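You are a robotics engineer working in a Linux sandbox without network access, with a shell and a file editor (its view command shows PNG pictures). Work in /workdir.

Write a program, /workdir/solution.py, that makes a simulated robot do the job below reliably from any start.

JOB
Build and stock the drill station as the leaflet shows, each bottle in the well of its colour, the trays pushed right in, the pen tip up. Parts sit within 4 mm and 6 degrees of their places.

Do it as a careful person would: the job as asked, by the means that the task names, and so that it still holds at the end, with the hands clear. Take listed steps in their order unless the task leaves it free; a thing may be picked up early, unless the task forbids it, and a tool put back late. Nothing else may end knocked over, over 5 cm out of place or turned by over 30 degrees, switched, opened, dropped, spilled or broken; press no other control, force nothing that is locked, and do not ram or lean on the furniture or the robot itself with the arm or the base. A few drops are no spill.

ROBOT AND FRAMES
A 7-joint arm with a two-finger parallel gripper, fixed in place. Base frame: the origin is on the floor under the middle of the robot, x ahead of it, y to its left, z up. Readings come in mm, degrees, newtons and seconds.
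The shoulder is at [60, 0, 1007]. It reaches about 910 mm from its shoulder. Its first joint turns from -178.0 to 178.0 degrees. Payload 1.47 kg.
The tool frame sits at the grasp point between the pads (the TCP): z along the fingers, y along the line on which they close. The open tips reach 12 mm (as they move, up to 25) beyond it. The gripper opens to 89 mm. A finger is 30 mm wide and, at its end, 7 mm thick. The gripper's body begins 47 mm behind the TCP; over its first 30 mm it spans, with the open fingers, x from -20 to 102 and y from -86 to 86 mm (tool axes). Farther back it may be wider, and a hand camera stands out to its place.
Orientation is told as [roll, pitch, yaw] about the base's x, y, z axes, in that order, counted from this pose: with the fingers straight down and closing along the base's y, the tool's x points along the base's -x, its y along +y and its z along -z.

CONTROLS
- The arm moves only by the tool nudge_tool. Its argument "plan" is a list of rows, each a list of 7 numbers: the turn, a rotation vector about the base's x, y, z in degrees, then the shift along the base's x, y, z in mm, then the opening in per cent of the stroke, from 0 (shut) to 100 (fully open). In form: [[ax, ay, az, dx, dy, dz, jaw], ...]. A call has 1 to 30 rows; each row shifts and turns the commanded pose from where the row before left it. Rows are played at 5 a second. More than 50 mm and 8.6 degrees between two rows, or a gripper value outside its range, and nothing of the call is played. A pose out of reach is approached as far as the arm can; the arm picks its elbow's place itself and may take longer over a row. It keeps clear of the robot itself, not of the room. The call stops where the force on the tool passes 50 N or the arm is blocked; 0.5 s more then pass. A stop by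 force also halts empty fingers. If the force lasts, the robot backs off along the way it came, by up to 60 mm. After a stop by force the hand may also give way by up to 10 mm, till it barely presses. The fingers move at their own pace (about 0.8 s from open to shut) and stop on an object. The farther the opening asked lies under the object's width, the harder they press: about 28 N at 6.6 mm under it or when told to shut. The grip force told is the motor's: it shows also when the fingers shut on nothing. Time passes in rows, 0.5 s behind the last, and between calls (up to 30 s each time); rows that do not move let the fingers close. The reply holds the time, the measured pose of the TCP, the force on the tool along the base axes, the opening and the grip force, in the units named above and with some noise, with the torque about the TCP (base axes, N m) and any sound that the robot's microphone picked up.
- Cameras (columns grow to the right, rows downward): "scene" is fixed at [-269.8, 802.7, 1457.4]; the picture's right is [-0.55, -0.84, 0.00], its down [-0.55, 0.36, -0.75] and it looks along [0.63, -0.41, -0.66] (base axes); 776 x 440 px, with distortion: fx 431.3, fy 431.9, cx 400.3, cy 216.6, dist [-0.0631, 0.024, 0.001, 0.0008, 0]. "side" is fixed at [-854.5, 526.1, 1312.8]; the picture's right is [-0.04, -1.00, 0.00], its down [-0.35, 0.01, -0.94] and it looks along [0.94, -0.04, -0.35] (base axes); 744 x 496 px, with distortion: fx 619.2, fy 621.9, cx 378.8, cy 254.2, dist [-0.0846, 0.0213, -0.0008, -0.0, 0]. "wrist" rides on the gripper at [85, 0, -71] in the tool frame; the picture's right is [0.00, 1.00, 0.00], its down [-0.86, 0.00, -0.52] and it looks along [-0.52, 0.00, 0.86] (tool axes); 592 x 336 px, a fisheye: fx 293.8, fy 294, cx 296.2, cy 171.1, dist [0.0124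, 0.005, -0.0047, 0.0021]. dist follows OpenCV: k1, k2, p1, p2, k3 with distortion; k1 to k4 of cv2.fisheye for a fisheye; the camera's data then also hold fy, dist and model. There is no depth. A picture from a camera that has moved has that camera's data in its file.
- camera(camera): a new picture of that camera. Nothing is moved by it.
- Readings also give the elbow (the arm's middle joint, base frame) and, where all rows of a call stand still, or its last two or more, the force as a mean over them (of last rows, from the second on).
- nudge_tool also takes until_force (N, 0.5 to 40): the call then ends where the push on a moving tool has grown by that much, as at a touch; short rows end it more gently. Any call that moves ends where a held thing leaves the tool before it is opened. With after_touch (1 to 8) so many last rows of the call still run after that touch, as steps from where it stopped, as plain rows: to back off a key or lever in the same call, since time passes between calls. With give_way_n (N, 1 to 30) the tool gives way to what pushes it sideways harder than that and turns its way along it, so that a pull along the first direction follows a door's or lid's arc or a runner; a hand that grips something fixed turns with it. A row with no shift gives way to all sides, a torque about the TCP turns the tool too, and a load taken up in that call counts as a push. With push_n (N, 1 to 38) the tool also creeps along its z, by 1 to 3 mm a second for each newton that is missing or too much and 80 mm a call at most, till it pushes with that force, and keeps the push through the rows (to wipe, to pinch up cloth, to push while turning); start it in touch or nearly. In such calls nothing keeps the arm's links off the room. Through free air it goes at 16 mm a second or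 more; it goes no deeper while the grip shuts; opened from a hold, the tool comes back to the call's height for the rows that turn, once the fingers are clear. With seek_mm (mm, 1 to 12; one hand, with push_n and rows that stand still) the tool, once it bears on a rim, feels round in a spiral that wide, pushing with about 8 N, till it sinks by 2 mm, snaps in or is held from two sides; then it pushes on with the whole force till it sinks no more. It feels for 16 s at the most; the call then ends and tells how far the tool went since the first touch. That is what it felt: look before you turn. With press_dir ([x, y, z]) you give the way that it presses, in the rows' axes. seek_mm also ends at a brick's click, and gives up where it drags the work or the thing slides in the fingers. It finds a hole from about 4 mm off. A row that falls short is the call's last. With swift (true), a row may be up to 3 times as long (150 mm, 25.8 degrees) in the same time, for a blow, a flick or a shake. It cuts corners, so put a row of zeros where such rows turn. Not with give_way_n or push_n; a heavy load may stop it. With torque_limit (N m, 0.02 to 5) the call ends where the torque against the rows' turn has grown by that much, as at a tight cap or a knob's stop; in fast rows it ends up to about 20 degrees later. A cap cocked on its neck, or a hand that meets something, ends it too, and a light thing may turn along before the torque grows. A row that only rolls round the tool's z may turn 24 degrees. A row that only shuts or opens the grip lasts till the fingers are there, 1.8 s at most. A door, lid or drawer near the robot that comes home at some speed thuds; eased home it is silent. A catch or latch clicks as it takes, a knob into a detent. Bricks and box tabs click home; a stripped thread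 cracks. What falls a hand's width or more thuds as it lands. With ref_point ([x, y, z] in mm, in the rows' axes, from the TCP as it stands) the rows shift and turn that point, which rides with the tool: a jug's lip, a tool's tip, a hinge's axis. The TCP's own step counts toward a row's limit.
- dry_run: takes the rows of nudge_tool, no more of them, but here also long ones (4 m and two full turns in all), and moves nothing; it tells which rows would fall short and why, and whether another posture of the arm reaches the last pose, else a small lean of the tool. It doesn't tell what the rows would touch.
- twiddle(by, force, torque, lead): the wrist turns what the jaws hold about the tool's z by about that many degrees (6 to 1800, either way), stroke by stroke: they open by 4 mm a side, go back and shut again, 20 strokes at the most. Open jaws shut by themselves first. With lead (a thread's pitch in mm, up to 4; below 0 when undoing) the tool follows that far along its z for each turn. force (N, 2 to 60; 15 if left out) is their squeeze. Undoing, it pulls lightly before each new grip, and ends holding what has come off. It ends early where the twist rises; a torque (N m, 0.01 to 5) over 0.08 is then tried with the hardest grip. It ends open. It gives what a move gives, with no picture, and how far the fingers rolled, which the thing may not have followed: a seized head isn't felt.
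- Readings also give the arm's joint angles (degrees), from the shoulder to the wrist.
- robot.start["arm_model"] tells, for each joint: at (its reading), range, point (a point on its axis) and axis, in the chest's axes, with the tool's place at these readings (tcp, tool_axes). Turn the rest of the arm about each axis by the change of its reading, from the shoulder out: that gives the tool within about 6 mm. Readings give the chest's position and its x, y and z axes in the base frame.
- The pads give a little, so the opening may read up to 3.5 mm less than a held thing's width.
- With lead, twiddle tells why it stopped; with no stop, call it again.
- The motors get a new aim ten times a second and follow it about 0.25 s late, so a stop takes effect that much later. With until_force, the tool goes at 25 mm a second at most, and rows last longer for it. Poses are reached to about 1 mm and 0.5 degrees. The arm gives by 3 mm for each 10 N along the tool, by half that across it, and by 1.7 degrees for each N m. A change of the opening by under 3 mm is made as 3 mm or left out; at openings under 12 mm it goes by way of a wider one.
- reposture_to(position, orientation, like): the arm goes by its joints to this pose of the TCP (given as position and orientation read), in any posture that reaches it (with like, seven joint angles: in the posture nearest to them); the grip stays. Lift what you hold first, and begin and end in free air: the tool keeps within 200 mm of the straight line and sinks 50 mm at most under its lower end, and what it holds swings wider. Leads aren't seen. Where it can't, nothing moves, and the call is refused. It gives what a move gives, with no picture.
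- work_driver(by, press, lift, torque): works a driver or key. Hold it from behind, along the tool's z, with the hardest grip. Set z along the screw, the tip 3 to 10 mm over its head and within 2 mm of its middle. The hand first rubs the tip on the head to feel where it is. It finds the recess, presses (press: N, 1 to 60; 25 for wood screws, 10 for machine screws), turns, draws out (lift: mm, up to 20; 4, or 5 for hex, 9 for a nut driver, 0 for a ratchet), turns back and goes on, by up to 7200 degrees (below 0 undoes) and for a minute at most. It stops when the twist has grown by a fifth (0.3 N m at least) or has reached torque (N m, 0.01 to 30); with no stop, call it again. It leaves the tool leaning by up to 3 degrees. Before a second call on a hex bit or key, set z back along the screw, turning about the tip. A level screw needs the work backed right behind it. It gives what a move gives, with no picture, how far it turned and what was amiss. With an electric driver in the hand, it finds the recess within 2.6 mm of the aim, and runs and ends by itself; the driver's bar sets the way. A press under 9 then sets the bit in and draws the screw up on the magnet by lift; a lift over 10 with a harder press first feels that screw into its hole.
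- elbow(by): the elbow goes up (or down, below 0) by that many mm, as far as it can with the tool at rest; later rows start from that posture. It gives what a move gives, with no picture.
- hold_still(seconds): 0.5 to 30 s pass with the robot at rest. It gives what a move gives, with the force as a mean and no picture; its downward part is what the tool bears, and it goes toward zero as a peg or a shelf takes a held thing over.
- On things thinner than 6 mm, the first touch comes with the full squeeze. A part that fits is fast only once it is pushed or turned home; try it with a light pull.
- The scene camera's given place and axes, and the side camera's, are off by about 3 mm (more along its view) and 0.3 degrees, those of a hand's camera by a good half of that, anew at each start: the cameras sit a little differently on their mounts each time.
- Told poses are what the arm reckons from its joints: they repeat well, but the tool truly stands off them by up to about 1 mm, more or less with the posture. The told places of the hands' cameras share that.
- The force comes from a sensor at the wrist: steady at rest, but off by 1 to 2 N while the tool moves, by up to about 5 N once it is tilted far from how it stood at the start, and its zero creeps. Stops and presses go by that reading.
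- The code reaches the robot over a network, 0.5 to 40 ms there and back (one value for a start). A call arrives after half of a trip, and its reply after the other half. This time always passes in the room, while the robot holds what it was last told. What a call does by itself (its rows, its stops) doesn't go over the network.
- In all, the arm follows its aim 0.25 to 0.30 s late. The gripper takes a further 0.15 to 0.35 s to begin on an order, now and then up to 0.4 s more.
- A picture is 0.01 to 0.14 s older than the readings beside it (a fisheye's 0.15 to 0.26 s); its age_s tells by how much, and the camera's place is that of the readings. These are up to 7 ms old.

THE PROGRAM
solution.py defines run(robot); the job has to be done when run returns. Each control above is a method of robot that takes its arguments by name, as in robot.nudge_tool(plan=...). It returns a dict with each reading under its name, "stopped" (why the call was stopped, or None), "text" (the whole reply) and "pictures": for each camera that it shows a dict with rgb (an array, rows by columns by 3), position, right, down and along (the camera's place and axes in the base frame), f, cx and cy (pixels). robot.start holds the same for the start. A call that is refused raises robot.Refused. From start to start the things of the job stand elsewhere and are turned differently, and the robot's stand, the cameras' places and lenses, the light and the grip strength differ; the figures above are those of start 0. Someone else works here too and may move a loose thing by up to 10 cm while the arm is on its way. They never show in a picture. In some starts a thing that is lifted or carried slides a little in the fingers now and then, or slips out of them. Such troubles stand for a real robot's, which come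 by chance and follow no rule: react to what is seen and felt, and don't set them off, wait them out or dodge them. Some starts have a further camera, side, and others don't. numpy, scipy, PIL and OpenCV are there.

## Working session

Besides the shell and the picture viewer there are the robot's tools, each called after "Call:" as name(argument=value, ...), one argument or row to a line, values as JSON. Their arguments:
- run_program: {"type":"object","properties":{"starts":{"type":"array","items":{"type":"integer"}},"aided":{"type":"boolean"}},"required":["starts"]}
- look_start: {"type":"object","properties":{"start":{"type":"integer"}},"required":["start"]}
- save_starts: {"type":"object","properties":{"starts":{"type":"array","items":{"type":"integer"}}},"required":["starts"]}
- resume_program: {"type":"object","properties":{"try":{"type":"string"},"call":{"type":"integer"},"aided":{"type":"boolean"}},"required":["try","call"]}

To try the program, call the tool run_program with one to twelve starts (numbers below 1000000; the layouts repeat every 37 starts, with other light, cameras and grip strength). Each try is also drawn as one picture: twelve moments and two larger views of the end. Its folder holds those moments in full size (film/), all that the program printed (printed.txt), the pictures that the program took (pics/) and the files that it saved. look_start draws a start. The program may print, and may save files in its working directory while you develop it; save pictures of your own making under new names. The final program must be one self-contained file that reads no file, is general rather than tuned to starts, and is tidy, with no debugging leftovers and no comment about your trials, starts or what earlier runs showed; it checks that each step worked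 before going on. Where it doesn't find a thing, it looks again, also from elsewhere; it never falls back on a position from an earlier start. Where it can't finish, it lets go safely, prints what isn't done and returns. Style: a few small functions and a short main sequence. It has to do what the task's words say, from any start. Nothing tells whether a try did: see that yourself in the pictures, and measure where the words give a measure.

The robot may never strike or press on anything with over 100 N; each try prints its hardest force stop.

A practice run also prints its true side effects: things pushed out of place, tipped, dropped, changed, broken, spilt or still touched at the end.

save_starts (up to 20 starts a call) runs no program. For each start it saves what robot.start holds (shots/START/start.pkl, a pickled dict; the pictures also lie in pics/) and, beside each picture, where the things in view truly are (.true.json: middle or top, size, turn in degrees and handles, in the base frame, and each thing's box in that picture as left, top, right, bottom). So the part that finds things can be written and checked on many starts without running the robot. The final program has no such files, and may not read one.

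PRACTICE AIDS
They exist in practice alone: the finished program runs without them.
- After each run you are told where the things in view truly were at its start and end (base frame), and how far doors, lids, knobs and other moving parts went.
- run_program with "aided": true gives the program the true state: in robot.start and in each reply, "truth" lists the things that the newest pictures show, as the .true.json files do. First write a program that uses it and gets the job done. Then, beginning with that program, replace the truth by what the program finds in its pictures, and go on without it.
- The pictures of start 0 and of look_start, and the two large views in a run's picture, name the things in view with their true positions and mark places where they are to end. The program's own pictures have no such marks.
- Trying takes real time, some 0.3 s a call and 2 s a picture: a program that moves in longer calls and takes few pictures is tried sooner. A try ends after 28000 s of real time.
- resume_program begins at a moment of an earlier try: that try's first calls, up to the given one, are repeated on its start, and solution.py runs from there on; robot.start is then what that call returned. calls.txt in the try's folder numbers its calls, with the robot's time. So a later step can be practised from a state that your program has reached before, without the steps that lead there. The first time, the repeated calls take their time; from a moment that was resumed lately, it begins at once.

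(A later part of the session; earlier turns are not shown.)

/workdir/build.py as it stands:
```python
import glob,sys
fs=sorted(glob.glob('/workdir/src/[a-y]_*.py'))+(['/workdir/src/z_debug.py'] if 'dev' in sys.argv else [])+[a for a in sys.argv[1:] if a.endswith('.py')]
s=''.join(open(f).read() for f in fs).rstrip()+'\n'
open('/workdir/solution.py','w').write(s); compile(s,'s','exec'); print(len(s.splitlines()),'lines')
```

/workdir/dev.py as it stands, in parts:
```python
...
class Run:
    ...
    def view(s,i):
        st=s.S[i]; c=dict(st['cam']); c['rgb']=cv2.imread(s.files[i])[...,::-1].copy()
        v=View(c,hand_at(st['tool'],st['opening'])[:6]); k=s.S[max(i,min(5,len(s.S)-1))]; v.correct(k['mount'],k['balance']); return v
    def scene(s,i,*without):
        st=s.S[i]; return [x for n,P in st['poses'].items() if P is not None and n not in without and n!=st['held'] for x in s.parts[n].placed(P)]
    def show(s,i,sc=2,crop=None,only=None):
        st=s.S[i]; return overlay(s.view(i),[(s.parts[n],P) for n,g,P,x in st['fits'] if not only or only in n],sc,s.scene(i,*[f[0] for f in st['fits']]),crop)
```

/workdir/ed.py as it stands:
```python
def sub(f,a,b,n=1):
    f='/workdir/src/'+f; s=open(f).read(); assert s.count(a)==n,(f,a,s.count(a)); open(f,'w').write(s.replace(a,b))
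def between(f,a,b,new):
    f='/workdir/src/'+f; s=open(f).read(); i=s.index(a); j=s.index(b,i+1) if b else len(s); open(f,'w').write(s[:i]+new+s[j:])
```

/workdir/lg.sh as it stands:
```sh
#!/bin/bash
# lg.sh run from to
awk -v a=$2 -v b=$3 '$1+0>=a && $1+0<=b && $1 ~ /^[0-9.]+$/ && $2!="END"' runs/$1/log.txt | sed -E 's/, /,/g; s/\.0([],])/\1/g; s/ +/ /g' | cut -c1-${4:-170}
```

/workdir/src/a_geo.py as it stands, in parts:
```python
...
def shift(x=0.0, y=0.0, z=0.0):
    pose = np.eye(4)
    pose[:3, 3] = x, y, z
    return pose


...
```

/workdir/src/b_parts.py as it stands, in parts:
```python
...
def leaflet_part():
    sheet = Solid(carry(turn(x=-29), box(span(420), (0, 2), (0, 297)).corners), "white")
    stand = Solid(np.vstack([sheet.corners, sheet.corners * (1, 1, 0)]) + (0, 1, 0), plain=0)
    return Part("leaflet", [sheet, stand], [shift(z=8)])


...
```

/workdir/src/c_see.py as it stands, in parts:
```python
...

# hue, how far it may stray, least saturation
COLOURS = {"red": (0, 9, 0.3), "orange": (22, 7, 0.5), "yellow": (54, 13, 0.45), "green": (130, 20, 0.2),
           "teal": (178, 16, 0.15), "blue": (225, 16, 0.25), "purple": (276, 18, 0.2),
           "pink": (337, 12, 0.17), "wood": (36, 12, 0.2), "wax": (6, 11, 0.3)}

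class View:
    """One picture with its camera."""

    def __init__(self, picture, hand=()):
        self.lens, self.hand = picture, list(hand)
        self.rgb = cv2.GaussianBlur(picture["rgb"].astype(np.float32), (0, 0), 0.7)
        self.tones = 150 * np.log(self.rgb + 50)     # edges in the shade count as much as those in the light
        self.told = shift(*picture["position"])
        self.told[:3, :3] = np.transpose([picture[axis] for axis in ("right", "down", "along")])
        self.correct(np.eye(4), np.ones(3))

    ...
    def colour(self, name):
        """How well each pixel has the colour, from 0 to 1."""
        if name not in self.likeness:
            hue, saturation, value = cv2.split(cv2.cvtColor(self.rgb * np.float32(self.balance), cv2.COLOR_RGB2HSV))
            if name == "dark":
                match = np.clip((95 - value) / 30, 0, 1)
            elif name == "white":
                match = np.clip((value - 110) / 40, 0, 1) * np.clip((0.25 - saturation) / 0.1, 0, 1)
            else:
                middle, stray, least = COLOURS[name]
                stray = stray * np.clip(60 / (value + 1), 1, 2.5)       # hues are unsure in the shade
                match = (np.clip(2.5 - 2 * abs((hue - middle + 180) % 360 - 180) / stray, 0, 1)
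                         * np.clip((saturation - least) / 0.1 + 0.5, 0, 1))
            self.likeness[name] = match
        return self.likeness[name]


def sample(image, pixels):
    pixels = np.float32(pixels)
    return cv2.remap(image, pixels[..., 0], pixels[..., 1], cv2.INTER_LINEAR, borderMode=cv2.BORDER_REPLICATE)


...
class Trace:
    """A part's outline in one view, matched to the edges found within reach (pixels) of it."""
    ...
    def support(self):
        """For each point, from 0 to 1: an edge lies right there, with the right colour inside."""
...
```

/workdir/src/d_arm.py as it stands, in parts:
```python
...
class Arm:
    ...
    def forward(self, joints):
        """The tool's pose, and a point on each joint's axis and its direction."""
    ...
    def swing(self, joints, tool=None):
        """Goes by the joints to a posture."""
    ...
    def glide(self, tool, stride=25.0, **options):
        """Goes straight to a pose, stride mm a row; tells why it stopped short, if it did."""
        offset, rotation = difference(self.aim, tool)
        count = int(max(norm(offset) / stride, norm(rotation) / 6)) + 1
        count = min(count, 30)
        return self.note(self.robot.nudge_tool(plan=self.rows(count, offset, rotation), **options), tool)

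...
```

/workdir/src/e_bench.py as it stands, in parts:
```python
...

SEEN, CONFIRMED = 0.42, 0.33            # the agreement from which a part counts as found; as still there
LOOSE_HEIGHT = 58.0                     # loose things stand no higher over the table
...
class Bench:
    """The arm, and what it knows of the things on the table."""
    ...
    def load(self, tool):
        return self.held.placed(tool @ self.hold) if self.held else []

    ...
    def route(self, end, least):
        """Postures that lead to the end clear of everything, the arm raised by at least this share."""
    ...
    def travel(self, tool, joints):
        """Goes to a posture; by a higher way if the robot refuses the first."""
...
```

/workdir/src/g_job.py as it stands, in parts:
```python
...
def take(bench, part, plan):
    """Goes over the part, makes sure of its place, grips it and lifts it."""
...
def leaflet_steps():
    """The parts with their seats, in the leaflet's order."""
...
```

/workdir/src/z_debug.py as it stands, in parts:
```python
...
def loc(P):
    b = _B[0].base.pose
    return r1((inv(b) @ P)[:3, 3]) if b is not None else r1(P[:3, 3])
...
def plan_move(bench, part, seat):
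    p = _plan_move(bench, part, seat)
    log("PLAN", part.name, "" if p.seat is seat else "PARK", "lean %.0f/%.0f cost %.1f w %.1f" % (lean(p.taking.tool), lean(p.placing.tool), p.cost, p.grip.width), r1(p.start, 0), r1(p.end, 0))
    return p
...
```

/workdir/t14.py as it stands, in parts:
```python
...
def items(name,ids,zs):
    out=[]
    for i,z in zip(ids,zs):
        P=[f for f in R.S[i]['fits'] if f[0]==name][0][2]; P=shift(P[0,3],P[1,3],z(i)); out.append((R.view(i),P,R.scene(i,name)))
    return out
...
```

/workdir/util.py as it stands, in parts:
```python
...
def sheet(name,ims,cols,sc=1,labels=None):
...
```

```bash
cd /workdir && grep -n "pink bottle" runs/015_start5/log.txt | cut -c1-150 | head -30; echo; grep "PLAN\|SETBACK\|TEXT\|search\|sits\|feel" runs/015_start14/log.txt | sed -E 's/, /,/g; s/\.0([],])/\1/g; s/ +/ /g' | cut -c1-150
```

```text
29:  34.6  search pink bottle 9 ([-436.1, -38.7, -6.4], 'yaw -175 tilt 90.0 score 0.48')
249: 418.6 PLAN pink bottle PARK lean 20/20 cost 12.0 w 28.6 [93.0, 61.0, 4.0, 47.0, 12.0, 58.0, 130.0] [55.0, -4.0, -1.0, 141.0, 24.0, 52.0, 54.0]
252: 437.0  fit take pink bottle pic 49 score 0.30 d [1.0, -1.4, -0.1] [-0.0, -0.0, -0.1]
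253: 437.0 SETBACK the pink bottle is not where it was
258: 445.6  search pink bottle 2 ([-437.6, -38.5, -8.6], 'yaw -176 tilt 90.0 score 0.45')
259: 445.6 PLAN pink bottle PARK lean 20/20 cost 12.1 w 28.6 [93.0, 60.0, 4.0, 48.0, 12.0, 57.0, 131.0] [55.0, -4.0, -1.0, 141.0, 24.0, 52.0, 54.0]
262: 465.9  fit take pink bottle pic 52 score 0.32 d [0.3, -0.4, 0.1] [-0.0, 0.0, 0.5]
263: 465.9 SETBACK the pink bottle is not where it was
268: 474.9  search pink bottle 2 ([-437.7, -38.6, -10.1], 'yaw -176 tilt 90.0 score 0.45')
269: 474.9 PLAN pink bottle PARK lean 20/20 cost 13.6 w 28.6 [93.0, 60.0, 4.0, 48.0, 12.0, 57.0, 131.0] [55.0, -4.0, -1.0, 141.0, 24.0, 52.0, 54.0]
272: 493.8  fit take pink bottle pic 55 score 0.28 d [-0.9, -0.0, 0.2] [-0.0, 0.0, 1.3]
273: 493.8 SETBACK the pink bottle is not where it was
278: 502.6  search pink bottle 2 ([-437.5, -38.5, -10.4], 'yaw -176 tilt 90.0 score 0.45')
279: 502.6 PLAN pink bottle PARK lean 20/20 cost 13.8 w 28.6 [93.0, 60.0, 4.0, 48.0, 12.0, 57.0, 131.0] [55.0, -4.0, -1.0, 141.0, 24.0, 52.0, 54.0]
282: 522.2  fit take pink bottle pic 58 score 0.30 d [-1.3, -0.4, 0.2] [-0.0, 0.0, 0.7]
283: 522.2 SETBACK the pink bottle is not where it was
288: 531.0  search pink bottle 2 ([-437.3, -38.6, -9.6], 'yaw -176 tilt 90.0 score 0.43')
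289: 531.0 PLAN pink bottle PARK lean 20/20 cost 13.0 w 28.6 [93.0, 60.0, 4.0, 49.0, 12.0, 57.0, 131.0] [55.0, -4.0, -1.0, 141.0, 24.0, 52.0, 54.0]
292: 549.3  fit take pink bottle pic 61 score 0.30 d [-0.7, -0.0, 0.2] [-0.0, 0.0, 1.2]
293: 549.3 SETBACK the pink bottle is not where it was
298: 558.2  search pink bottle 2 ([-437.4, -38.4, -9.1], 'yaw -176 tilt 90.0 score 0.44')
299: 558.2 PLAN pink bottle PARK lean 20/20 cost 12.5 w 28.6 [93.0, 60.0, 4.0, 48.0, 12.0, 57.0, 131.0] [55.0, -4.0, -1.0, 141.0, 24.0, 52.0, 54.0]
302: 576.8  fit take pink bottle pic 64 score 0.34 d [-0.1, -0.5, 0.1] [-0.0, 0.0, 0.3]
305: 581.3  fit take pink bottle pic 65 score 0.32 d [-0.8, 0.1, 0.2] [-0.0, 0.0, 0.1]
306: 581.3 SETBACK the pink bottle is not where it was

 0.0 search base 3 ([0,0,0],'yaw 0 tilt 0.0 score 0.66')
 18.3 search leaflet 6 ([77,197.2,-18.3],'yaw 10 tilt 0.0 score 0.69')
 33.7 search rack 9 ([301.9,44.5,0.9],'yaw 1 tilt 0.0 score 0.58')
 33.7 search roof 9 ([235.1,-131.1,-16.1],'yaw -207 tilt 0.0 score 0.82')
 33.7 search left side 9 ([212.1,42.5,0.9],'yaw 1 tilt 0.0 score 0.64')
 33.7 search right side 9 ([272,43.6,1.3],'yaw 1 tilt 0.0 score 0.62')
 33.7 search blue tray 9 ([-217.4,111.4,-16.7],'yaw 2 tilt 0.0 score 0.54')
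 33.7 search pink tray 9 ([-299.4,-46.7,-17],'yaw 2 tilt 0.0 score 0.65')
 33.7 search yellow tray 9 ([-318.9,-4.1,-16.5],'yaw -174 tilt 0.0 score 0.64')
 33.7 search teal tray 9 ([-147.4,-191.6,-24.3],'yaw -172 tilt 0.0 score 0.56')
 33.7 search back 9 ([341.7,45.1,0.7],'yaw 0 tilt 0.0 score 0.72')
 33.7 search red bottle 9 ([-369.7,-89.1,-16.4],'yaw 2 tilt 0.0 score 0.72')
 33.7 search orange bottle 9 ([393.1,-94.3,-16],'yaw 1 tilt 0.0 score 0.69')
 33.7 search yellow bottle 9 ([-410.8,84.2,-16.2],'yaw -2 tilt 0.0 score 0.75')
 33.7 search green bottle 9 ([332.8,-153.8,-16.1],'yaw 0 tilt 0.0 score 0.67')
 33.7 search teal bottle 9 ([-401.8,-138.1,-17.1],'yaw -1 tilt 0.0 score 0.67')
 33.7 search blue bottle 9 ([401.4,-22.3,-16.2],'yaw 0 tilt 0.0 score 0.73')
 33.7 search purple bottle 9 ([350.6,-23.3,-15.5],'yaw 0 tilt 0.0 score 0.70')
 33.7 search pink bottle 9 ([-398.3,-14.7,-15.7],'yaw 0 tilt 0.0 score 0.75')
 33.7 search wax pot 9 ([410.5,-181.2,-15.6],'yaw -1 tilt 0.0 score 0.67')
 33.7 search pen 9 ([402.1,46.6,0],'yaw 3 tilt 0.0 score 0.62')
 33.7 PLAN red bottle lean 0/0 cost 0.3 w 28.6 [80,35,-0,81,-0,64,-43] [56,33,-0,85,-0,63,-50]
 73.5 SETBACK the red bottle is not where it was
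 82.5 search red bottle 2 ([-356,-34.1,-14.4],'yaw -1 tilt 0.0 score 0.84')
 82.5 PLAN red bottle lean 0/0 cost 1.8 w 28.6 [77,45,0,67,-0,69,-44] [56,33,-0,85,-0,63,-50]
 117.5 fit sits red bottle pic 17 score 0.79 d [0,0.7,-0] [0,-0.1,-0]
 117.5 PLAN orange bottle lean 0/0 cost 1.1 w 28.6 [8,41,0,70,-0,68,-39] [52,31,-0,87,-0,62,-54]
 157.7 fit sits orange bottle pic 22 score 0.76 d [-0.3,-0.2,0.3] [-0,-0.4,0]
 157.7 PLAN yellow bottle lean 30/30 cost 8.3 w 28.6 [76,50,-1,69,-1,32,3] [42,17,-5,123,-10,11,16]
 190.8 feel [73.8,-10,42.6] F [-0.2,0.1,0.9] w 28.4 stopped in row 3: it sank and bears again,or is held from two sides; the commanded pose is now the
 194.4 fit sits yellow bottle pic 27 score 0.95 d [0.5,-0.7,0] [0,0.1,0]
 194.4 PLAN green bottle lean 0/0 cost 0.6 w 28.6 [9,24,-0,99,-0,58,-38] [33,34,0,83,-0,63,-73]
 235.1 fit sits green bottle pic 32 score 0.74 d [-0.6,0.3,-0.1] [0,-0.1,-0.1]
 235.1 PLAN teal bottle lean 0/0 cost 0.4 w 28.6 [86,31,-0,88,-0,61,-19] [57,24,-0,98,-0,58,-19]
 268.2 feel [-120.9,-43.8,43] F [0.3,0,0.8] w 28.4 stopped in row 3: it sank and bears again,or is held from two sides; the commanded pose is now the 
 271.8 fit sits teal bottle pic 37 score 0.67 d [-0.2,0.7,-0.5] [-0.1,-0.1,0]
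 271.8 PLAN blue bottle lean 15/15 cost 7.5 w 28.6 [14,43,-2,72,-7,52,30] [46,15,3,114,14,40,-52]
 312.1 fit sits blue bottle pic 42 score 0.76 d [0.6,0.7,0] [-0.1,0,-0]
 312.1 PLAN purple bottle lean 0/0 cost 4.7 w 28.6 [14,52,0,53,-0,76,-47] [37,23,-0,99,-0,58,-39]
 350.1 fit sits purple bottle pic 47 score 0.65 d [0,0.7,-0.1] [0.1,-0,-0]
 350.1 PLAN pink bottle lean 15/15 cost 6.2 w 28.6 [75,40,2,76,8,50,-34] [25,20,3,106,17,48,-74]
 388.1 fit sits pink bottle pic 52 score 0.88 d [-0.7,0.8,0.4] [-0.3,-0.2,-0]
 388.1 PLAN left side lean 10/10 cost 3.2 w 8.0 [25,38,1,71,4,62,-23] [48,18,-0,101,-0,50,2]
 436.4 feel [-34.1,-10.8,104.8] F [-2.2,-5.8,9.3] w 8.0 None | joints allow a turn about the tool's z of: [210,-210] / the tool went since the first t
 440.3 fit sits left side pic 57 score 0.88 d [-0.2,0.6,-0.1] [0.3,0.4,-0.2]
 440.3 PLAN right side lean 10/10 cost 9.3 w 8.0 [30,46,-16,59,18,68,146] [42,38,-0,67,-1,85,-4]
 489.9 feel [32,-6.3,107.6] F [3.3,-0.1,7.4] w 8.0 None | joints allow a turn about the tool's z of: [200,-190] / the tool went since the first touch:
 494.0 fit sits right side pic 62 score 0.83 d [-0.1,1.8,0.1] [0.2,0.3,0.1]
 494.0 PLAN back lean 30/30 cost 16.0 w 6.0 [29,52,-6,52,-25,67,77] [58,43,-4,54,-27,88,102]
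 529.9 fit sits back pic 67 score 0.91 d [0,0.1,0.2] [-0,0,0.1]
 529.9 PLAN roof lean 0/0 cost 1.7 w 44.0 [18,20,0,110,-0,51,45] [45,26,0,87,-0,67,44]
 580.4 feel [0.6,-5.6,129.1] F [-3.6,-3.1,8.4] w 42.4 None | joints allow a turn about the tool's z of: [140,-240] / the tool went since the first tou
 584.2 fit sits roof pic 72 score 0.84 d [-0.7,0.8,0.7] [0.1,0.7,-0.3]
 584.2 PLAN blue tray lean 25/25 cost 10.3 w 13.8 [71,25,-6,111,-14,20,30] [45,-19,-1,154,2,21,-4]
 635.6 fit sits blue tray pic 77 score 0.72 d [-1.2,0.8,0.1] [-0.1,-0.1,-0.1]
 635.6 PLAN pink tray lean 15/15 cost 8.1 w 13.8 [83,11,-3,127,-15,30,44] [44,-15,-0,145,1,34,-3]
 654.1 TEXT stopped: the held thing left the tool; the commanded pose is now the measured one
 654.1 SETBACK the pink tray slipped out of the fingers
 660.6 search pink tray 2 ([-296.7,-109.2,-15.6],'yaw 2 tilt 0.0 score 0.78')
 660.6 PLAN pink tray lean 15/15 cost 8.3 w 13.8 [86,3,-2,137,-18,29,52] [44,-15,-0,145,1,34,-3]
 708.1 fit sits pink tray pic 86 score 0.60 d [-0.9,0.2,0.3] [-0.2,-0,-0.3]
 708.1 PLAN yellow tray PARK lean 30/30 cost 10.3 w 13.8 [76,49,-6,73,-12,30,30] [50,18,-2,114,-27,67,136]
 755.1 search yellow tray 2 ([-25.9,-102.2,-20.6],'yaw 60 tilt 0.0 score 0.80')
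 755.1 PLAN yellow tray lean 15/15 cost 10.0 w 13.8 [27,-2,1,128,19,52,-89] [44,-14,-0,146,1,34,-3]
 803.1 fit sits yellow tray pic 96 score 0.66 d [-0.4,0.3,0.1] [-0.2,-0.1,-0]
 803.1 PLAN teal tray PARK lean 0/0 cost 3.4 w 56.0 [63,12,-0,122,-0,45,9] [42,5,-0,119,0,55,145]
 836.2 SETBACK a move was stopped: stopped in row 16: the force on the tool changed by as much as was asked; the commanded pose now lies on the row's 
```

```bash
cd /workdir && ./lg.sh 015_start14 175 195; echo; ./lg.sh 015_start14 404 441;echo; ./lg.sh 015_start14 460 495; echo; ./lg.sh 015_start14 545 585; echo; ./lg.sh 015_start14 642 657; echo;  ./lg.sh 015_start14 803 840
```

```text
 175.9 glide [-404.5,73.5,126.2] err [0.3,-0.1,0.7] [0.1,0.2,0.2] F [0.4,0.5,0.1] w 28.4 J0,2 
 177.8 swing [72.6,-9.8,125.6] err [-0.2,0.1,0.2] [0.1,0.1,0.2] F [0.5,0.8,-0.1] w 28.4 J[41,17,-4,123,-10,11,16] dJ 1 
 177.8 fit regauge yellow bottle pic 25 score 0.87 d [-0.6,-1.3,-0.3] [0.8,-0.3,0.1]
 177.8 fit track_base base pic 25 score 0.87 d [-0.5,-0.1,0] [-0,0,0]
 179.1 glide [72.9,-8.4,125.8] err [-0.6,-0.2,0.4] [0.1,0,-0.1] F [0.4,0.6,-0.6] w 28.4 J-10,16 
 182.1 glide [73.3,-8.2,65.5] err [-0.3,0,0.1] [0.1,0,-0.1] F [0.2,0.6,-0.3] w 28.4 J-11,18 6 
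 182.1 fit regauge yellow bottle pic 26 score 0.92 d [0.2,-0,-0.5] [0.3,-0.1,0]
 182.1 fit track_base base pic 26 score 0.82 d [0,-0.1,0.1] [-0,0,-0]
 183.4 glide [73.2,-7.9,62] err [-0.2,0.1,0.1] [0.4,-0.1,-0.1] F [0,0.4,-0.5] w 28.4 J-11,18 
 185.6 glide [73.3,-7.5,58.2] err [-0.2,0.6,19.3] [-0.2,0.1,-0.2] F [0.1,0.4,0.4] w 28.4 J-11,18 5 STOP 9
 190.8 feel [73.8,-10,42.6] F [-0.2,0.1,0.9] w 28.4 stopped in row 3: it sank and bears again,or is held from two sides; the commanded pose is now the measured one | join
 191.9 grip 38.6 -> 38.0 0.1 F [0.5,0.6,-0.3]
 193.3 glide [74.1,-9.6,66.7] err [0.4,0.5,-0.9] [0,0.1,-0.1] F [0.2,0.6,-0.5] w 38.0 J-11,18 
 194.4 glide [73.5,-9.9,125.9] err [-0.3,0.1,-0.7] [0,0.1,-0.1] F [0.6,0.4,-0.1] w 38.0 J-10,16 
 194.4 fit sits yellow bottle pic 27 score 0.95 d [0.5,-0.7,0] [0,0.1,0]
 194.4 PLAN green bottle lean 0/0 cost 0.6 w 28.6 [9,24,-0,99,-0,58,-38] [33,34,0,83,-0,63,-73]

 405.0 glide [212.8,39.3,125.3] err [0.2,-0.2,-0.3] [-0,-0.2,-0.1] F [0.2,0.5,-0.3] w 8.0 J3,-23 
 406.1 glide [212.2,39,177] err [-0.4,-0.4,-0.6] [-0.1,0.2,-0.1] F [0.3,0.4,-0.4] w 8.0 J3,-23 
 408.4 swing [-32.3,-11.9,176.9] err [0.7,0.4,-0.1] [-0,-0,-0.1] F [0.4,0.8,-0.4] w 8.0 J[46,18,2,101,-1,50,3] dJ 2 
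 408.4 fit regauge left side pic 55 score 0.82 d [-0,-0.4,1.2] [0.1,0.1,0.4]
 408.4 fit track_base base pic 55 score 0.82 d [-0.6,0.3,-0] [0,-0,0]
 410.6 glide [-33.5,-11.9,176.6] err [-0.4,0.3,-0.4] [0.1,0.1,0.3] F [0.4,0.4,-0.4] w 8.0 J-1,2 
 413.3 glide [-32.9,-12,124.1] err [0.2,0.1,-0.2] [0.1,0.1,0.2] F [0.2,0.4,-0.2] w 8.0 J-1,3 6 
 413.3 fit regauge left side pic 56 score 0.84 d [0,0.1,0.1] [-0,0,-0.1]
 413.3 fit track_base base pic 56 score 0.85 d [0.1,-0.1,0.1] [0,-0,0]
 414.7 glide [-32.7,-12.2,120.3] err [0.4,0.1,0.1] [0.1,0.1,0] F [0.5,0.4,-0.5] w 8.0 J-1,3 
 419.2 glide [-33,-11.9,105.1] err [0.1,0.4,4.9] [0.1,0.1,0] F [0.2,0.5,0.8] w 8.0 J-1,3 5 STOP 20
 436.4 feel [-34.1,-10.8,104.8] F [-2.2,-5.8,9.3] w 8.0 None | joints allow a turn about the tool's z of: [210,-210] / the tool went since the first touch: [-0.2,1.4,0]
 438.0 grip 18 -> 18.4 0.0 F [0.4,0.5,-0.1]
 439.3 glide [-37,-9.9,123.8] err [-2.9,0.8,-6] [0.1,0,-0.1] F [0.3,0.6,0.2] w 18.4 J-2,3 
 440.3 glide [-36.5,-10.9,170.1] err [0.5,-1,-0.7] [-0.1,-0,-0] F [0.4,1.3,0.2] w 18.4 J-2,3 
 440.3 fit sits left side pic 57 score 0.88 d [-0.2,0.6,-0.1] [0.3,0.4,-0.2]
 440.3 PLAN right side lean 10/10 cost 9.3 w 8.0 [30,46,-16,59,18,68,146] [42,38,-0,67,-1,85,-4]

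 461.2 swing [141.2,25.5,231.7] err [] [] F [0.5,0.9,-0.3] w 8.0 J[35,35,-6,65,8,77,71] dJ 1 
 463.4 swing [32.4,-3.7,176.4] err [-0.6,0.1,-0.5] [-0.1,0.1,-0.1] F [0.4,0.7,-0.3] w 8.0 J[41,38,1,66,-1,86,-4] dJ 1 
 463.4 fit regauge right side pic 60 score 0.86 d [0.7,2.2,-1.8] [-0.2,-0,0.1]
 463.4 fit track_base base pic 60 score 0.84 d [-0.1,0.5,0] [0,-0,-0.1]
 464.7 glide [32.5,-6.8,177.2] err [0.1,-0.1,0.3] [-0.3,0.1,-0.1] F [0.3,0.7,-0.4] w 8.0 J-1,-3 
 467.3 glide [32.4,-6.4,126.5] err [0.1,0.3,-0.4] [-0.3,0.1,-0.1] F [0.7,0.5,-0.2] w 8.0 J-1,-3 6 
 467.3 fit regauge right side pic 61 score 0.88 d [-0.2,-0.1,0.2] [-0.3,-0,0.5]
 467.3 fit track_base base pic 61 score 0.83 d [0.1,-0.3,0.1] [0,0,0.1]
 468.6 glide [32.9,-6.9,122.6] err [0.4,-0,-0.2] [0.1,-0.1,-0.2] F [0.4,0.7,-0.3] w 8.0 J-1,-2 
 472.7 glide [32.7,-6.1,108.2] err [0.2,0.7,5.4] [0.1,-0,0] F [1.2,0,0.9] w 8.0 J-1,-2 5 STOP 18
 489.9 feel [32,-6.3,107.6] F [3.3,-0.1,7.4] w 8.0 None | joints allow a turn about the tool's z of: [200,-190] / the tool went since the first touch: [-0.9,0.4,-0.2]
 491.7 grip 18 -> 18.4 0.0 F [0.5,0.1,0.1]
 493.0 glide [29.7,-8.4,125.8] err [-2.3,-2.1,-6.8] [-0.3,0.4,0.3] F [0.6,0.7,0.1] w 18.4 J-2,-3 
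 494.0 glide [29.7,-8.6,173] err [0.1,-0.2,0.2] [0,0,0] F [0.4,0.1,-0.2] w 18.4 J-2,-3 
 494.0 fit sits right side pic 62 score 0.83 d [-0.1,1.8,0.1] [0.2,0.3,0.1]
 494.0 PLAN back lean 30/30 cost 16.0 w 6.0 [29,52,-6,52,-25,67,77] [58,43,-4,54,-27,88,102]

 545.0 grip 0 -> 42.4 27.6 F [-0.1,0.6,2.2]
 547.0 glide [235.5,-130.2,39.1] err [0.1,0.4,0.9] [0.1,-0.1,0.1] F [0.2,0.5,-0.7] w 42.4 J0,44 
 548.1 glide [235.2,-130.9,102.1] err [-0.2,-0.3,-0.1] [0.1,-0.1,0.1] F [0.4,0.6,-0.6] w 42.4 J0,44 
 550.0 swing [135.5,-33.1,200.7] err [] [] F [0.3,0.3,-0.4] w 42.4 J[31,19,0,95,-0,59,44] dJ 0 
 551.8 swing [-0.3,-8.1,176] err [-0.3,-0.1,0.6] [-0.1,-0,0.1] F [0.2,0.3,-0.3] w 42.4 J[44,27,1,86,-0,67,44] dJ 1 
 551.8 fit regauge roof pic 70 score 0.82 d [0,0.6,0.5] [0.3,-0.4,-0.1]
 551.8 fit track_base base pic 70 score 0.91 d [-0.1,0.2,-0] [-0,-0,0]
 553.1 glide [0.2,-8.3,176.3] err [-0.2,-0,0.9] [-0.1,0.1,-0] F [0.5,0.4,-0.2] w 42.4 J0,43 
 555.1 glide [0.4,-8.4,144.1] err [0,-0.1,0.5] [-0.1,0.1,-0] F [0.4,0.7,-0.3] w 42.4 J0,43 6 
 555.1 fit regauge roof pic 71 score 0.79 d [-0.3,0.1,0.5] [-0.2,0,0.2]
 555.1 fit track_base base pic 71 score 0.91 d [0,-0.2,0] [0,0,-0.1]
 556.4 glide [1,-8.8,139.8] err [0.4,-0.3,0.7] [-0.3,0.1,0.3] F [0.3,0.7,-0.3] w 42.4 J0,43 
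 563.2 glide [0.9,-7.8,129.2] err [0.3,0.7,5.1] [0.1,-0.1,-0.1] F [-0.1,0.5,0.7] w 42.4 J0,43 5 STOP 16
 580.4 feel [0.6,-5.6,129.1] F [-3.6,-3.1,8.4] w 42.4 None | joints allow a turn about the tool's z of: [140,-240] / the tool went since the first touch: [1.4,1.5,0.2]
 582.0 grip 54 -> 54.0 0.1 F [0.6,0.6,0.3]
 583.3 glide [2.1,-4.8,148.6] err [1.5,0.8,-5.5] [-0,0,0.5] F [0.2,0.8,0.4] w 54.0 J0,43 
 584.2 glide [2.2,-5,171.9] err [0.1,-0.2,0.3] [0.1,-0.1,0] F [-0.1,0.7,0.1] w 54.0 J0,43 
 584.2 fit sits roof pic 72 score 0.84 d [-0.7,0.8,0.7] [0.1,0.7,-0.3]
 584.2 PLAN blue tray lean 25/25 cost 10.3 w 13.8 [71,25,-6,111,-14,20,30] [45,-19,-1,154,2,21,-4]

 642.3 glide [-294.5,-165.9,95.9] err [-0,-0.2,0] [-0.1,-0.2,0] F [-0.1,0.6,0.2] w 30.0 J-14,43 
 645.5 glide [-294.8,-165.8,45.1] err [-0.3,-0,-0.2] [-0.1,-0.1,-0] F [0.2,0.7,0.8] w 30.0 J-17,46 5 
 645.5 fit take pink tray pic 79 score 0.97 d [-0,0.3,0.5] [0,-0,0]
 646.8 glide [-294.9,-165.8,45.1] err [-0.4,-0.4,-0.2] [-0.1,-0.1,0.1] F [-0.1,0.6,0.8] w 30.0 J-17,46 
 648.9 glide [-294.7,-165.3,14.2] err [-0.2,0.2,0.3] [-0.1,-0.1,-0] F [0.2,0.8,0.1] w 30.0 J-18,48 5 
 650.3 grip 0 -> 14.0 28.6 F [0.2,0.7,0.4]
 652.2 glide [-294.7,-165.6,34.6] err [-0.2,-0.1,0.7] [-0.1,-0.1,-0] F [0.1,1.1,0.1] w 14.0 J-17,47 
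 653.4 glide [-294.6,-166,98.3] err [-0.1,-0.5,0.4] [-0.1,-0.1,0.1] F [0,1,0] w 13.2 J-14,44 
 654.1 TEXT stopped: the held thing left the tool; the commanded pose is now the measured one
 654.1 swing [-294.6,-165.9,98.3] err [] [] F [0.1,1,0] w 0.0 J[83,11,-3,126,-15,31,44] dJ 23 the held thing left the tool; the commanded pose is now the 
 654.1 SETBACK the pink tray slipped out of the fingers
 655.2 grip 10.0 -> 10.0 0.0 F [-0.2,0.9,0]

 803.1 glide [-0.6,-164,158.8] err [-0.1,-0.4,-0.6] [0.1,-0,0] F [0.1,0.9,0.5] w 20.0 J2,-3 
 803.1 fit sits yellow tray pic 96 score 0.66 d [-0.4,0.3,0.1] [-0.2,-0.1,-0]
 803.1 PLAN teal tray PARK lean 0/0 cost 3.4 w 56.0 [63,12,-0,122,-0,45,9] [42,5,-0,119,0,55,145]
 810.7 grip 72 -> 72.0 0.0 F [0.1,0.6,0.5]
 812.0 swing [-155,-140.4,87.3] err [-0.9,-0.5,-0.4] [0.1,-0.1,0] F [0.1,0.5,0.3] w 72.0 J[62,12,1,122,-1,45,9] dJ 1 
 812.0 fit take teal tray pic 97 score 0.51 d [0.4,-0.2,0.4] [-0,0,0.6]
 813.3 glide [-153.9,-140.5,87.8] err [-0.2,-0.5,0.1] [0.1,-0.2,-0.2] F [0.3,0.7,0.6] w 72.0 J0,8 
 816.5 glide [-153.6,-140.2,34.8] err [0.1,-0.2,-1.2] [0.1,-0.2,-0.2] F [0.1,0.8,0.1] w 72.0 J-1,8 5 
 816.5 fit take teal tray pic 98 score 0.45 d [-0.4,-1.3,0.1] [-0,0,0.7]
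 817.8 glide [-153.9,-141.7,35.2] err [0.1,-0.3,-0.8] [0.1,-0.2,-0.2] F [0.1,0.8,0] w 72.0 J-1,8 
 820.8 glide [-153.7,-140.8,4.1] err [0.2,0.5,-0.1] [-0.1,0.1,-0] F [0.2,0.6,0] w 72.0 J-1,8 5 
 822.7 grip 0 -> 56.8 27.6 F [-1.1,0.1,6.4]
 824.7 glide [-153.9,-141.2,24.2] err [0.8,-0.8,-2.5] [-0,-0.3,-0.1] F [0.3,0.8,-0.1] w 56.8 J-1,7 
 825.9 glide [-153.7,-141.8,88.6] err [0.2,-0.5,0.4] [-0.1,-0.1,-0.2] F [-0.1,1,-0.4] w 56.8 J-1,8 
 826.8 swing [-167.2,-93.6,156.4] err [] [] F [0.3,0.4,-0.2] w 56.8 J[59,10,3,116,-1,46,8] dJ 1 
 830.2 swing [28.7,-90.9,211.9] err [] [] F [-0.2,0.3,-0.3] w 56.8 J[49,4,-8,114,1,55,145] dJ 8 
 831.1 swing [26.6,-128,155.4] err [0.6,0.1,-0.2] [0,-0.1,0] F [0.2,1.1,0.2] w 56.8 J[49,5,-8,119,1,55,145] dJ 7 
 831.1 fit regauge teal tray pic 99 score 0.43 d [-0.2,-1.5,1.4] [0.4,0.3,0]
 831.1 fit track_base base pic 99 score 0.67 d [-0.2,0.1,-0] [-0,0,0.1]
 832.5 glide [26.5,-127.7,155.2] err [-0.2,-0.4,-0.4] [0,-0.1,-0.1] F [0,0.5,-0.1] w 56.8 J0,144 
 836.2 glide [27,-127,89.6] err [0.3,0.3,68.9] [0.3,-0,0.2] F [0.2,0.9,0.3] w 56.8 J1,143 6 STOP 16
 836.2 SETBACK a move was stopped: stopped in row 16: the force on the tool changed by as much as was asked; the commanded pose now lies on the row's line,as far along as
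 836.2 Traceback (most recent call last):
 836.2 BASE [492,427.1,761.2]
```

```bash
cd /workdir && cat > t18.py <<'EOF'
from dev import *
R=Run('015_start14'); n=len(R.S)
R5=Run('015_start5')
ims=[R.show(n-3,1),R.show(n-2,1),R.show(n-1,1),R5.show(49,1),R5.view(50).lens['rgb'],R5.view(51).lens['rgb']]
sheet('a',ims,2,1.4)
EOF
python t18.py
```

```text
(no output)
```

View /workdir/v/a.png

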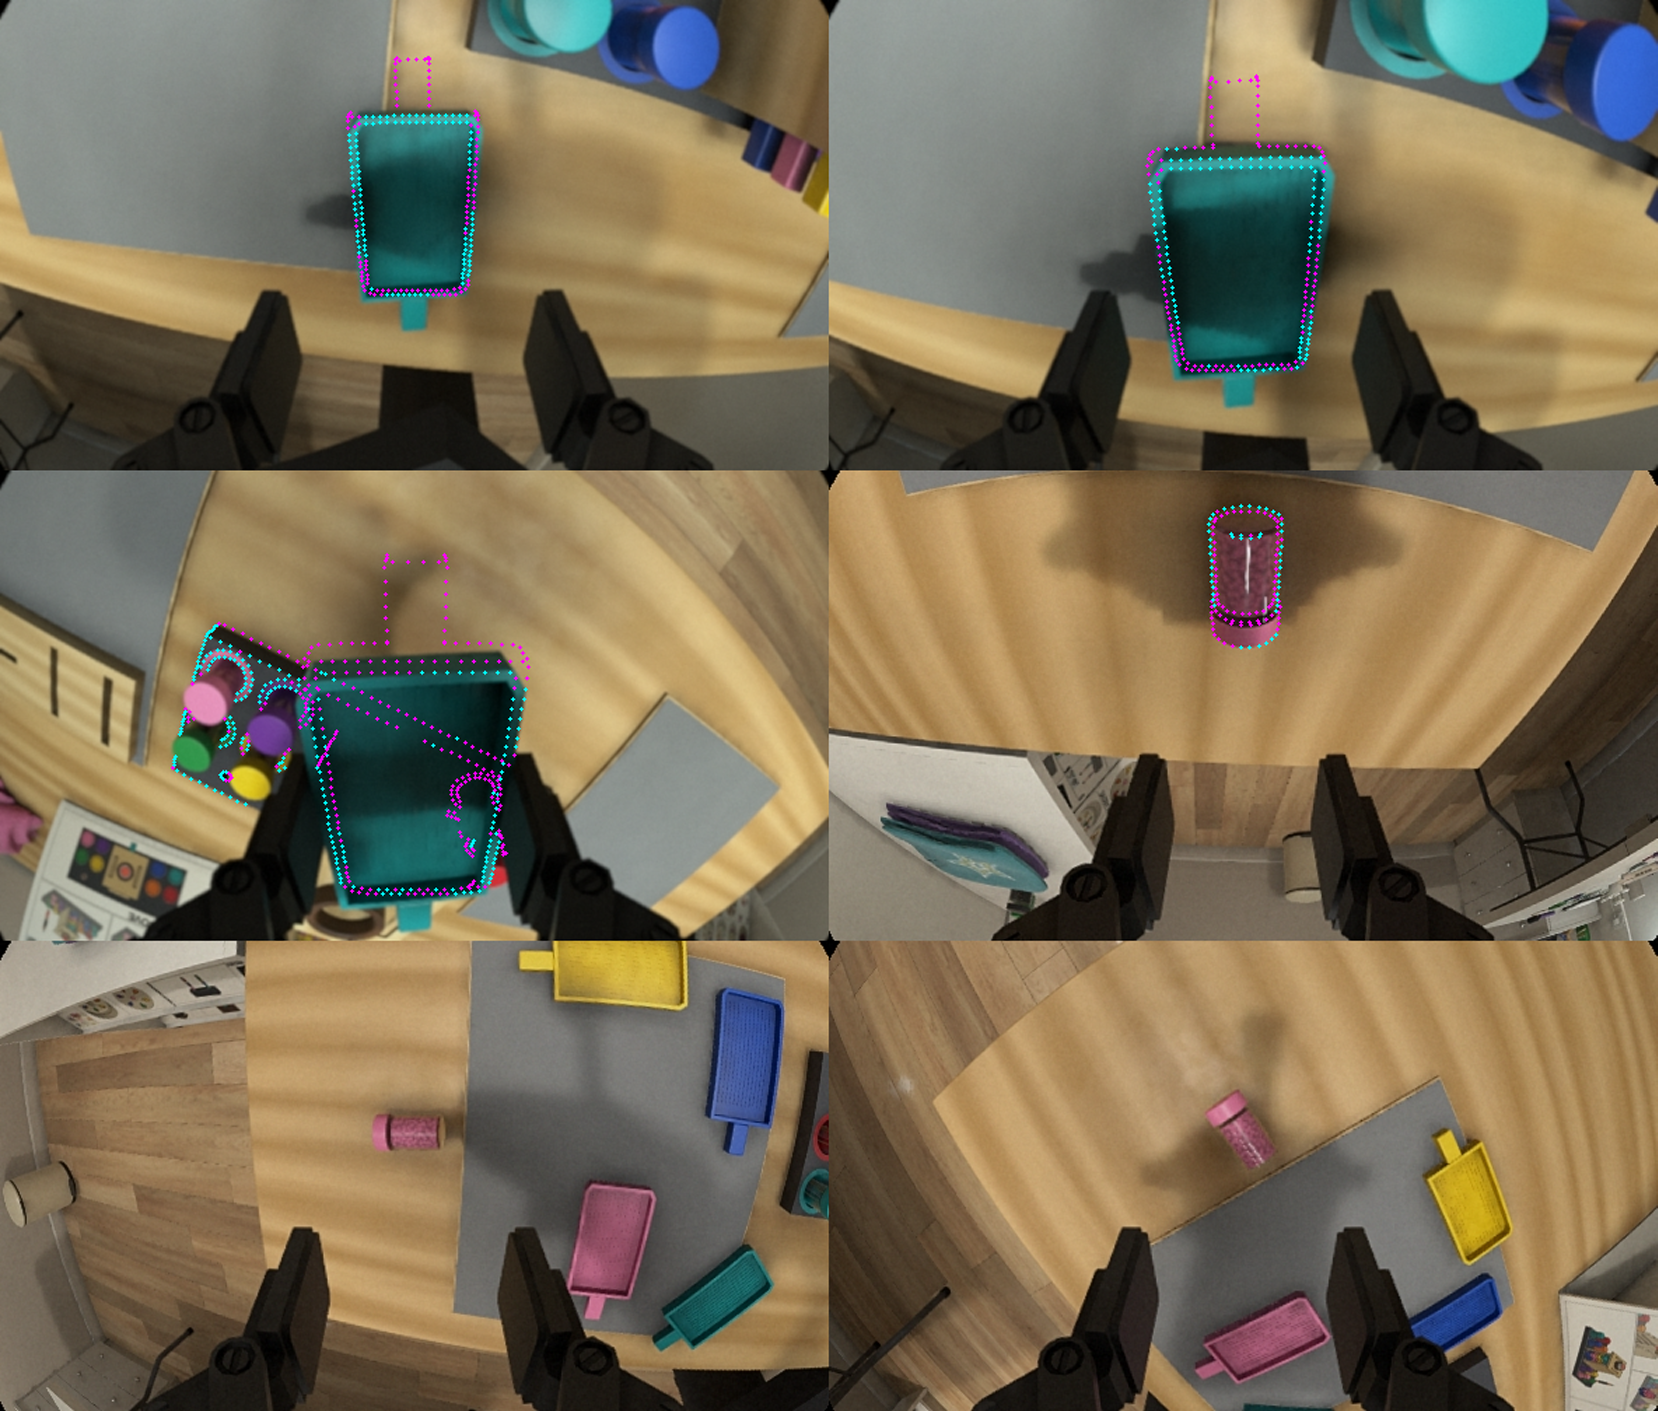

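```bash
cd /workdir && head -8 runs/015_start0/calls.txt | cut -c1-200; tail -5 runs/015_start0/calls.txt | cut -c1-330; grep -h "fit take" runs/01[45]_*/log.txt | awk '{for(i=1;i<=NF;i++) if($i=="score") print $(i+1)}' | sort | head -20 | tr '\n' ' '; cat > t19.py <<'EOF'
from dev import *
R=Run('015_start5')
for i in (49,50,51,64,65):
    v=R.view(i); p=R.parts['pink bottle']; P=R.S[49]['fits'][0][2]
    t=Trace(v,p,P,[],1.5); inside=(t.pixels-1.8*t.grain[:,None]*t.outward)[None]
    hsv=sample(cv2.cvtColor(v.rgb*np.float32(v.balance),cv2.COLOR_RGB2HSV),inside)[0]
    edge=np.sqrt(t.strength)*np.clip(2-abs(t.offset)/.7,0,1)
    print(i,v.balance.round(2),[(k,(t.index==k).sum(),edge[t.index==k].mean().round(2),t.support()[t.index==k].mean().round(2),np.median((hsv[t.index==k]+[180,0,0])%[360,9,999]-[180,0,0],0).round(2).tolist()) for k in range(3)])
EOF
python t19.py | sed 's/np.float64//g;s/np.int64//g;s/np.float32//g'
```

```text
1 6.6 s reposture_to
2 7.2 s camera
3 9.7 s reposture_to
4 10.2 s camera
5 14.5 s reposture_to
6 15.0 s camera
7 17.6 s reposture_to
8 18.1 s camera
180 346.5 s nudge_tool
181 348.9 s nudge_tool
182 350.9 s nudge_tool
183 352.9 s nudge_tool
184 354.1 s nudge_tool
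0.01 0.28 0.30 0.30 0.30 0.32 0.32 0.34 0.45 0.45 0.47 0.48 0.50 0.51 0.51 0.51 0.52 0.56 0.58 0.59 49 [0.99 1.   1.01] [(0, (50), (0.52), (0.16), [7.22, 0.44, 101.62]), (1, (28), (0.65), (0.25), [-4.64, 0.47, 117.96]), (2, (52), (0.69), (0.69), [22.63, 0.47, 98.16])]
50 [0.99 1.   1.01] [(0, (46), (0.52), (0.17), [-9.25, 0.45, 133.86]), (1, (29), (0.48), (0.38), [-12.97, 0.43, 154.36]), (2, (48), (0.45), (0.45), [10.61, 0.43, 121.64])]
51 [0.99 1.   1.01] [(0, (46), (0.61), (0.24), [-10.79, 0.42, 124.74]), (1, (32), (0.49), (0.37), [-13.23, 0.4, 154.79]), (2, (40), (0.41), (0.41), [20.58, 0.42, 114.36])]
64 [0.99 1.   1.01] [(0, (50), (0.61), (0.17), [6.62, 0.44, 97.21]), (1, (28), (0.61), (0.18), [-5.02, 0.46, 115.14]), (2, (52), (0.73), (0.73), [23.11, 0.48, 95.41])]
65 [0.99 1.   1.01] [(0, (50), (0.63), (0.19), [5.32, 0.43, 94.57]), (1, (28), (0.78), (0.21), [-2.17, 0.46, 105.21]), (2, (52), (0.86), (0.86), [26.08, 0.49, 95.05])]
```

```bash
cd /workdir && cat > t20.py <<'EOF'
from dev import *
import collections
D=collections.defaultdict(list)
for d in sorted(glob.glob('runs/0[01][0-9]_*/states.pkl')):
    try: R=Run(d.split('/')[1])
    except Exception as e: continue
    for i,st in enumerate(R.S):
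        if 'fits' not in st or 'mount' not in st or i<6: continue
        v=None
        for n,P in st['poses'].items():
            if P is None or n not in R.parts or n==st['held'] or not('bottle' in n or 'tray' in n) or (i%3 and n not in [f[0] for f in st['fits']]): continue
            if n.split()[0] not in sys.argv[1:]: continue
            v=v or R.view(i); p=R.parts[n]; t=Trace(v,p,P,R.scene(i,n),1.5)
            if len(t.index)<25: continue
            edge=np.sqrt(t.strength)*np.clip(2-abs(t.offset)/.7,0,1)
            if edge.mean()<.45: continue
            hsv=sample(cv2.cvtColor(v.rgb*np.float32(v.balance),cv2.COLOR_RGB2HSV),(t.pixels-1.8*t.grain[:,None]*t.outward)[None])[0]
            k=1 if 'bottle' in n else 0; c=COLOURS[n.split()[0]][0]
            if (t.index==k).sum()>8: D[n].append(np.median((hsv[t.index==k]+[180-c,0,0])%[360,9,999]-[180-c,0,0],0))
for n,a in sorted(D.items()):
    a=np.array(a); print(n,len(a),'hue',np.percentile(a[:,0],[0,3,50,97,100]).round(),'sat',np.percentile(a[:,1],[0,3,50,97,100]).round(2),'val',np.percentile(a[:,2],[0,50,100]).round())
EOF
python t20.py red pink orange purple & python t20.py yellow green teal blue > /tmp/a.txt; wait; cat /tmp/a.txt
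```

```text
orange bottle 48 hue [22. 22. 25. 28. 31.] sat [0.6  0.63 0.76 0.84 0.85] val [ 72. 164. 240.]
pink bottle 49 hue [315. 320. 338. 367. 372.] sat [0.22 0.22 0.39 0.47 0.48] val [105. 219. 247.]
pink tray 79 hue [320. 333. 338. 343. 377.] sat [0.23 0.27 0.39 0.5  0.52] val [ 56. 161. 242.]
purple bottle 63 hue [272. 274. 278. 295. 300.] sat [0.3  0.33 0.47 0.55 0.58] val [ 30. 107. 161.]
red bottle 46 hue [-2. -2. -0.  6. 34.] sat [0.52 0.53 0.67 0.78 0.84] val [ 71. 160. 229.]
blue bottle 47 hue [223. 224. 227. 261. 264.] sat [0.32 0.35 0.51 0.66 0.72] val [ 37.  82. 197.]
blue tray 69 hue [223. 223. 224. 230. 232.] sat [0.22 0.39 0.63 0.73 0.76] val [ 69. 139. 222.]
green bottle 65 hue [114. 119. 128. 133. 133.] sat [0.39 0.41 0.52 0.59 0.6 ] val [ 39. 111. 178.]
teal bottle 53 hue [169. 172. 178. 180. 181.] sat [0.38 0.47 0.56 0.65 0.68] val [ 56. 123. 194.]
teal tray 79 hue [157. 176. 180. 181. 181.] sat [0.31 0.34 0.62 0.72 0.74] val [ 47. 112. 197.]
yellow bottle 54 hue [44. 44. 47. 57. 57.] sat [0.55 0.57 0.71 0.87 0.87] val [ 93. 199. 242.]
yellow tray 66 hue [37. 41. 48. 51. 54.] sat [0.36 0.47 0.75 0.86 0.9 ] val [ 45. 192. 235.]
```

```bash
cd /workdir && python - <<'EOF'
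from ed import *
between('c_see.py','# hue, how far it may stray','class View','''# hue, how far it may stray, least and most saturation
COLOURS = {"red": (0, 9, 0.4, 1), "orange": (23, 7, 0.5, 1), "yellow": (52, 14, 0.42, 1), "green": (128, 20, 0.2, 1),
           "teal": (177, 18, 0.15, 1), "blue": (227, 18, 0.22, 1), "purple": (280, 20, 0.2, 1),
           "pink": (339, 20, 0.17, 0.56), "wood": (36, 12, 0.2, 1), "wax": (6, 11, 0.3, 1)}


''')
sub('c_see.py','middle, stray, least = COLOURS[name]','middle, stray, least, most = COLOURS[name]')
sub('c_see.py','np.clip((saturation - least) / 0.1 + 0.5, 0, 1))','np.clip(np.minimum(saturation - least, most - saturation) / 0.1 + 0.5, 0, 1))')
sub('e_bench.py','SEEN, CONFIRMED = 0.42, 0.33 ','SEEN, CONFIRMED = 0.42, 0.24 ')
EOF
cat > resume.py <<'EOF'
"""resume.py RUN PIC [body.py]: writes r.py which restores the bench as at that picture; prints the call number."""
import sys,pickle,base64,re,zlib
from util import load
d,pic=sys.argv[1],int(sys.argv[2]); S=pickle.load(open(f'runs/{d}/states.pkl','rb')); pic%=len(S); st=dict(S[pic])
calls=[l.split() for l in open(f'runs/{d}/calls.txt')]; n=[int(c[0]) for c in calls if c[-1]=='camera'][pic]
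s0=pickle.load(open(f'runs/{d}/start.pkl','rb')) if len(S[0].get('arm',[])) else load(int(d.split('start')[1])%37)
for name,g,P,sc in st['fits']:
    if sc>.42 and name!=st['held']: st['poses'][name]=P
st.update(fits=None,cam=None,model={k:s0[k] for k in('arm_model','chest position')})
body=open(sys.argv[3]).read() if len(sys.argv)>3 else 'def body(bench, steps):\n    build(bench, [s for s in steps if s[0] not in bench.fitted])\n'
open('r.py','w').write(f'''
import base64, zlib
{body}
def _run(robot):
    st = pickle.loads(zlib.decompress(base64.b64decode({base64.b64encode(zlib.compress(pickle.dumps(st)))!r})))
    robot.start.update(st["model"])
    bench, steps = Bench(robot), leaflet_steps()
    bench.things += [p for p, _ in steps] + [bench.rack, leaflet_part()]
    for t in bench.things:
        t.pose = st["poses"].get(t.name)
        if t.name == st["held"]: bench.held, bench.hold, bench.arm.jaw = t, st["hold"], 0
    if not bench.held: bench.arm.jaw = bench.arm.opening
    bench.mount, bench.balance = st["mount"], st["balance"]
    bench.fitted = [p for p, seat in steps if p.pose is not None and p is not bench.held and norm((p.pose - bench.base.pose @ seat.pose)[:3, 3]) < 8]
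    body(bench, steps)
''')
print('resume at call',n,'held',st['held'],st['why'])
EOF
cat > x2.py <<'EOF'
def body(bench, steps):
    arm = bench.arm; part = steps[5][0]; I = lambda q: [int(x) for x in q]
    plan = plan_move(bench, part, steps[5][1]); take(bench, part, plan)
    print(I(arm.joints), I(plan.end))
    for least in (0, .5, 1):
        r = bench.route(plan.end, least); print(least, [I(q) for q in r], [loc(arm.forward(q)[0]) for q in r])
    q0 = arm.joints.copy()
    r = bench.route(plan.end, 0)
    tests = [("same", q0), ("J7", q0 + [0,0,0,0,0,0,10]), ("J2", q0 + [0,-5,0,0,0,0,0]), ("J4", q0 + [0,0,0,-10,0,0,0])] + [("share%g" % s, q0 + s * (r[0] - q0)) for s in (.25, .5, .75, 1)]
    for name, q in tests:
        try: arm.swing(q); print(name, "ok", I(arm.joints)); arm.swing(q0); print(" back")
        except Barred as e: print(name, e)
    arm.glide(shift(z=80) @ arm.aim)
    try: bench.travel(plan.placing.hover, plan.end); print("travelled")
    except Barred as e: print(e)
EOF
python resume.py 015_start0 38 x2.py; python build.py dev r.py
```

```text
resume at call 172 held None look
1305 lines
```

```bash
cd /workdir && python resume.py 015_start0 39 x2.py; python build.py dev r.py
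```

```text
resume at call 176 held None take
1305 lines
```

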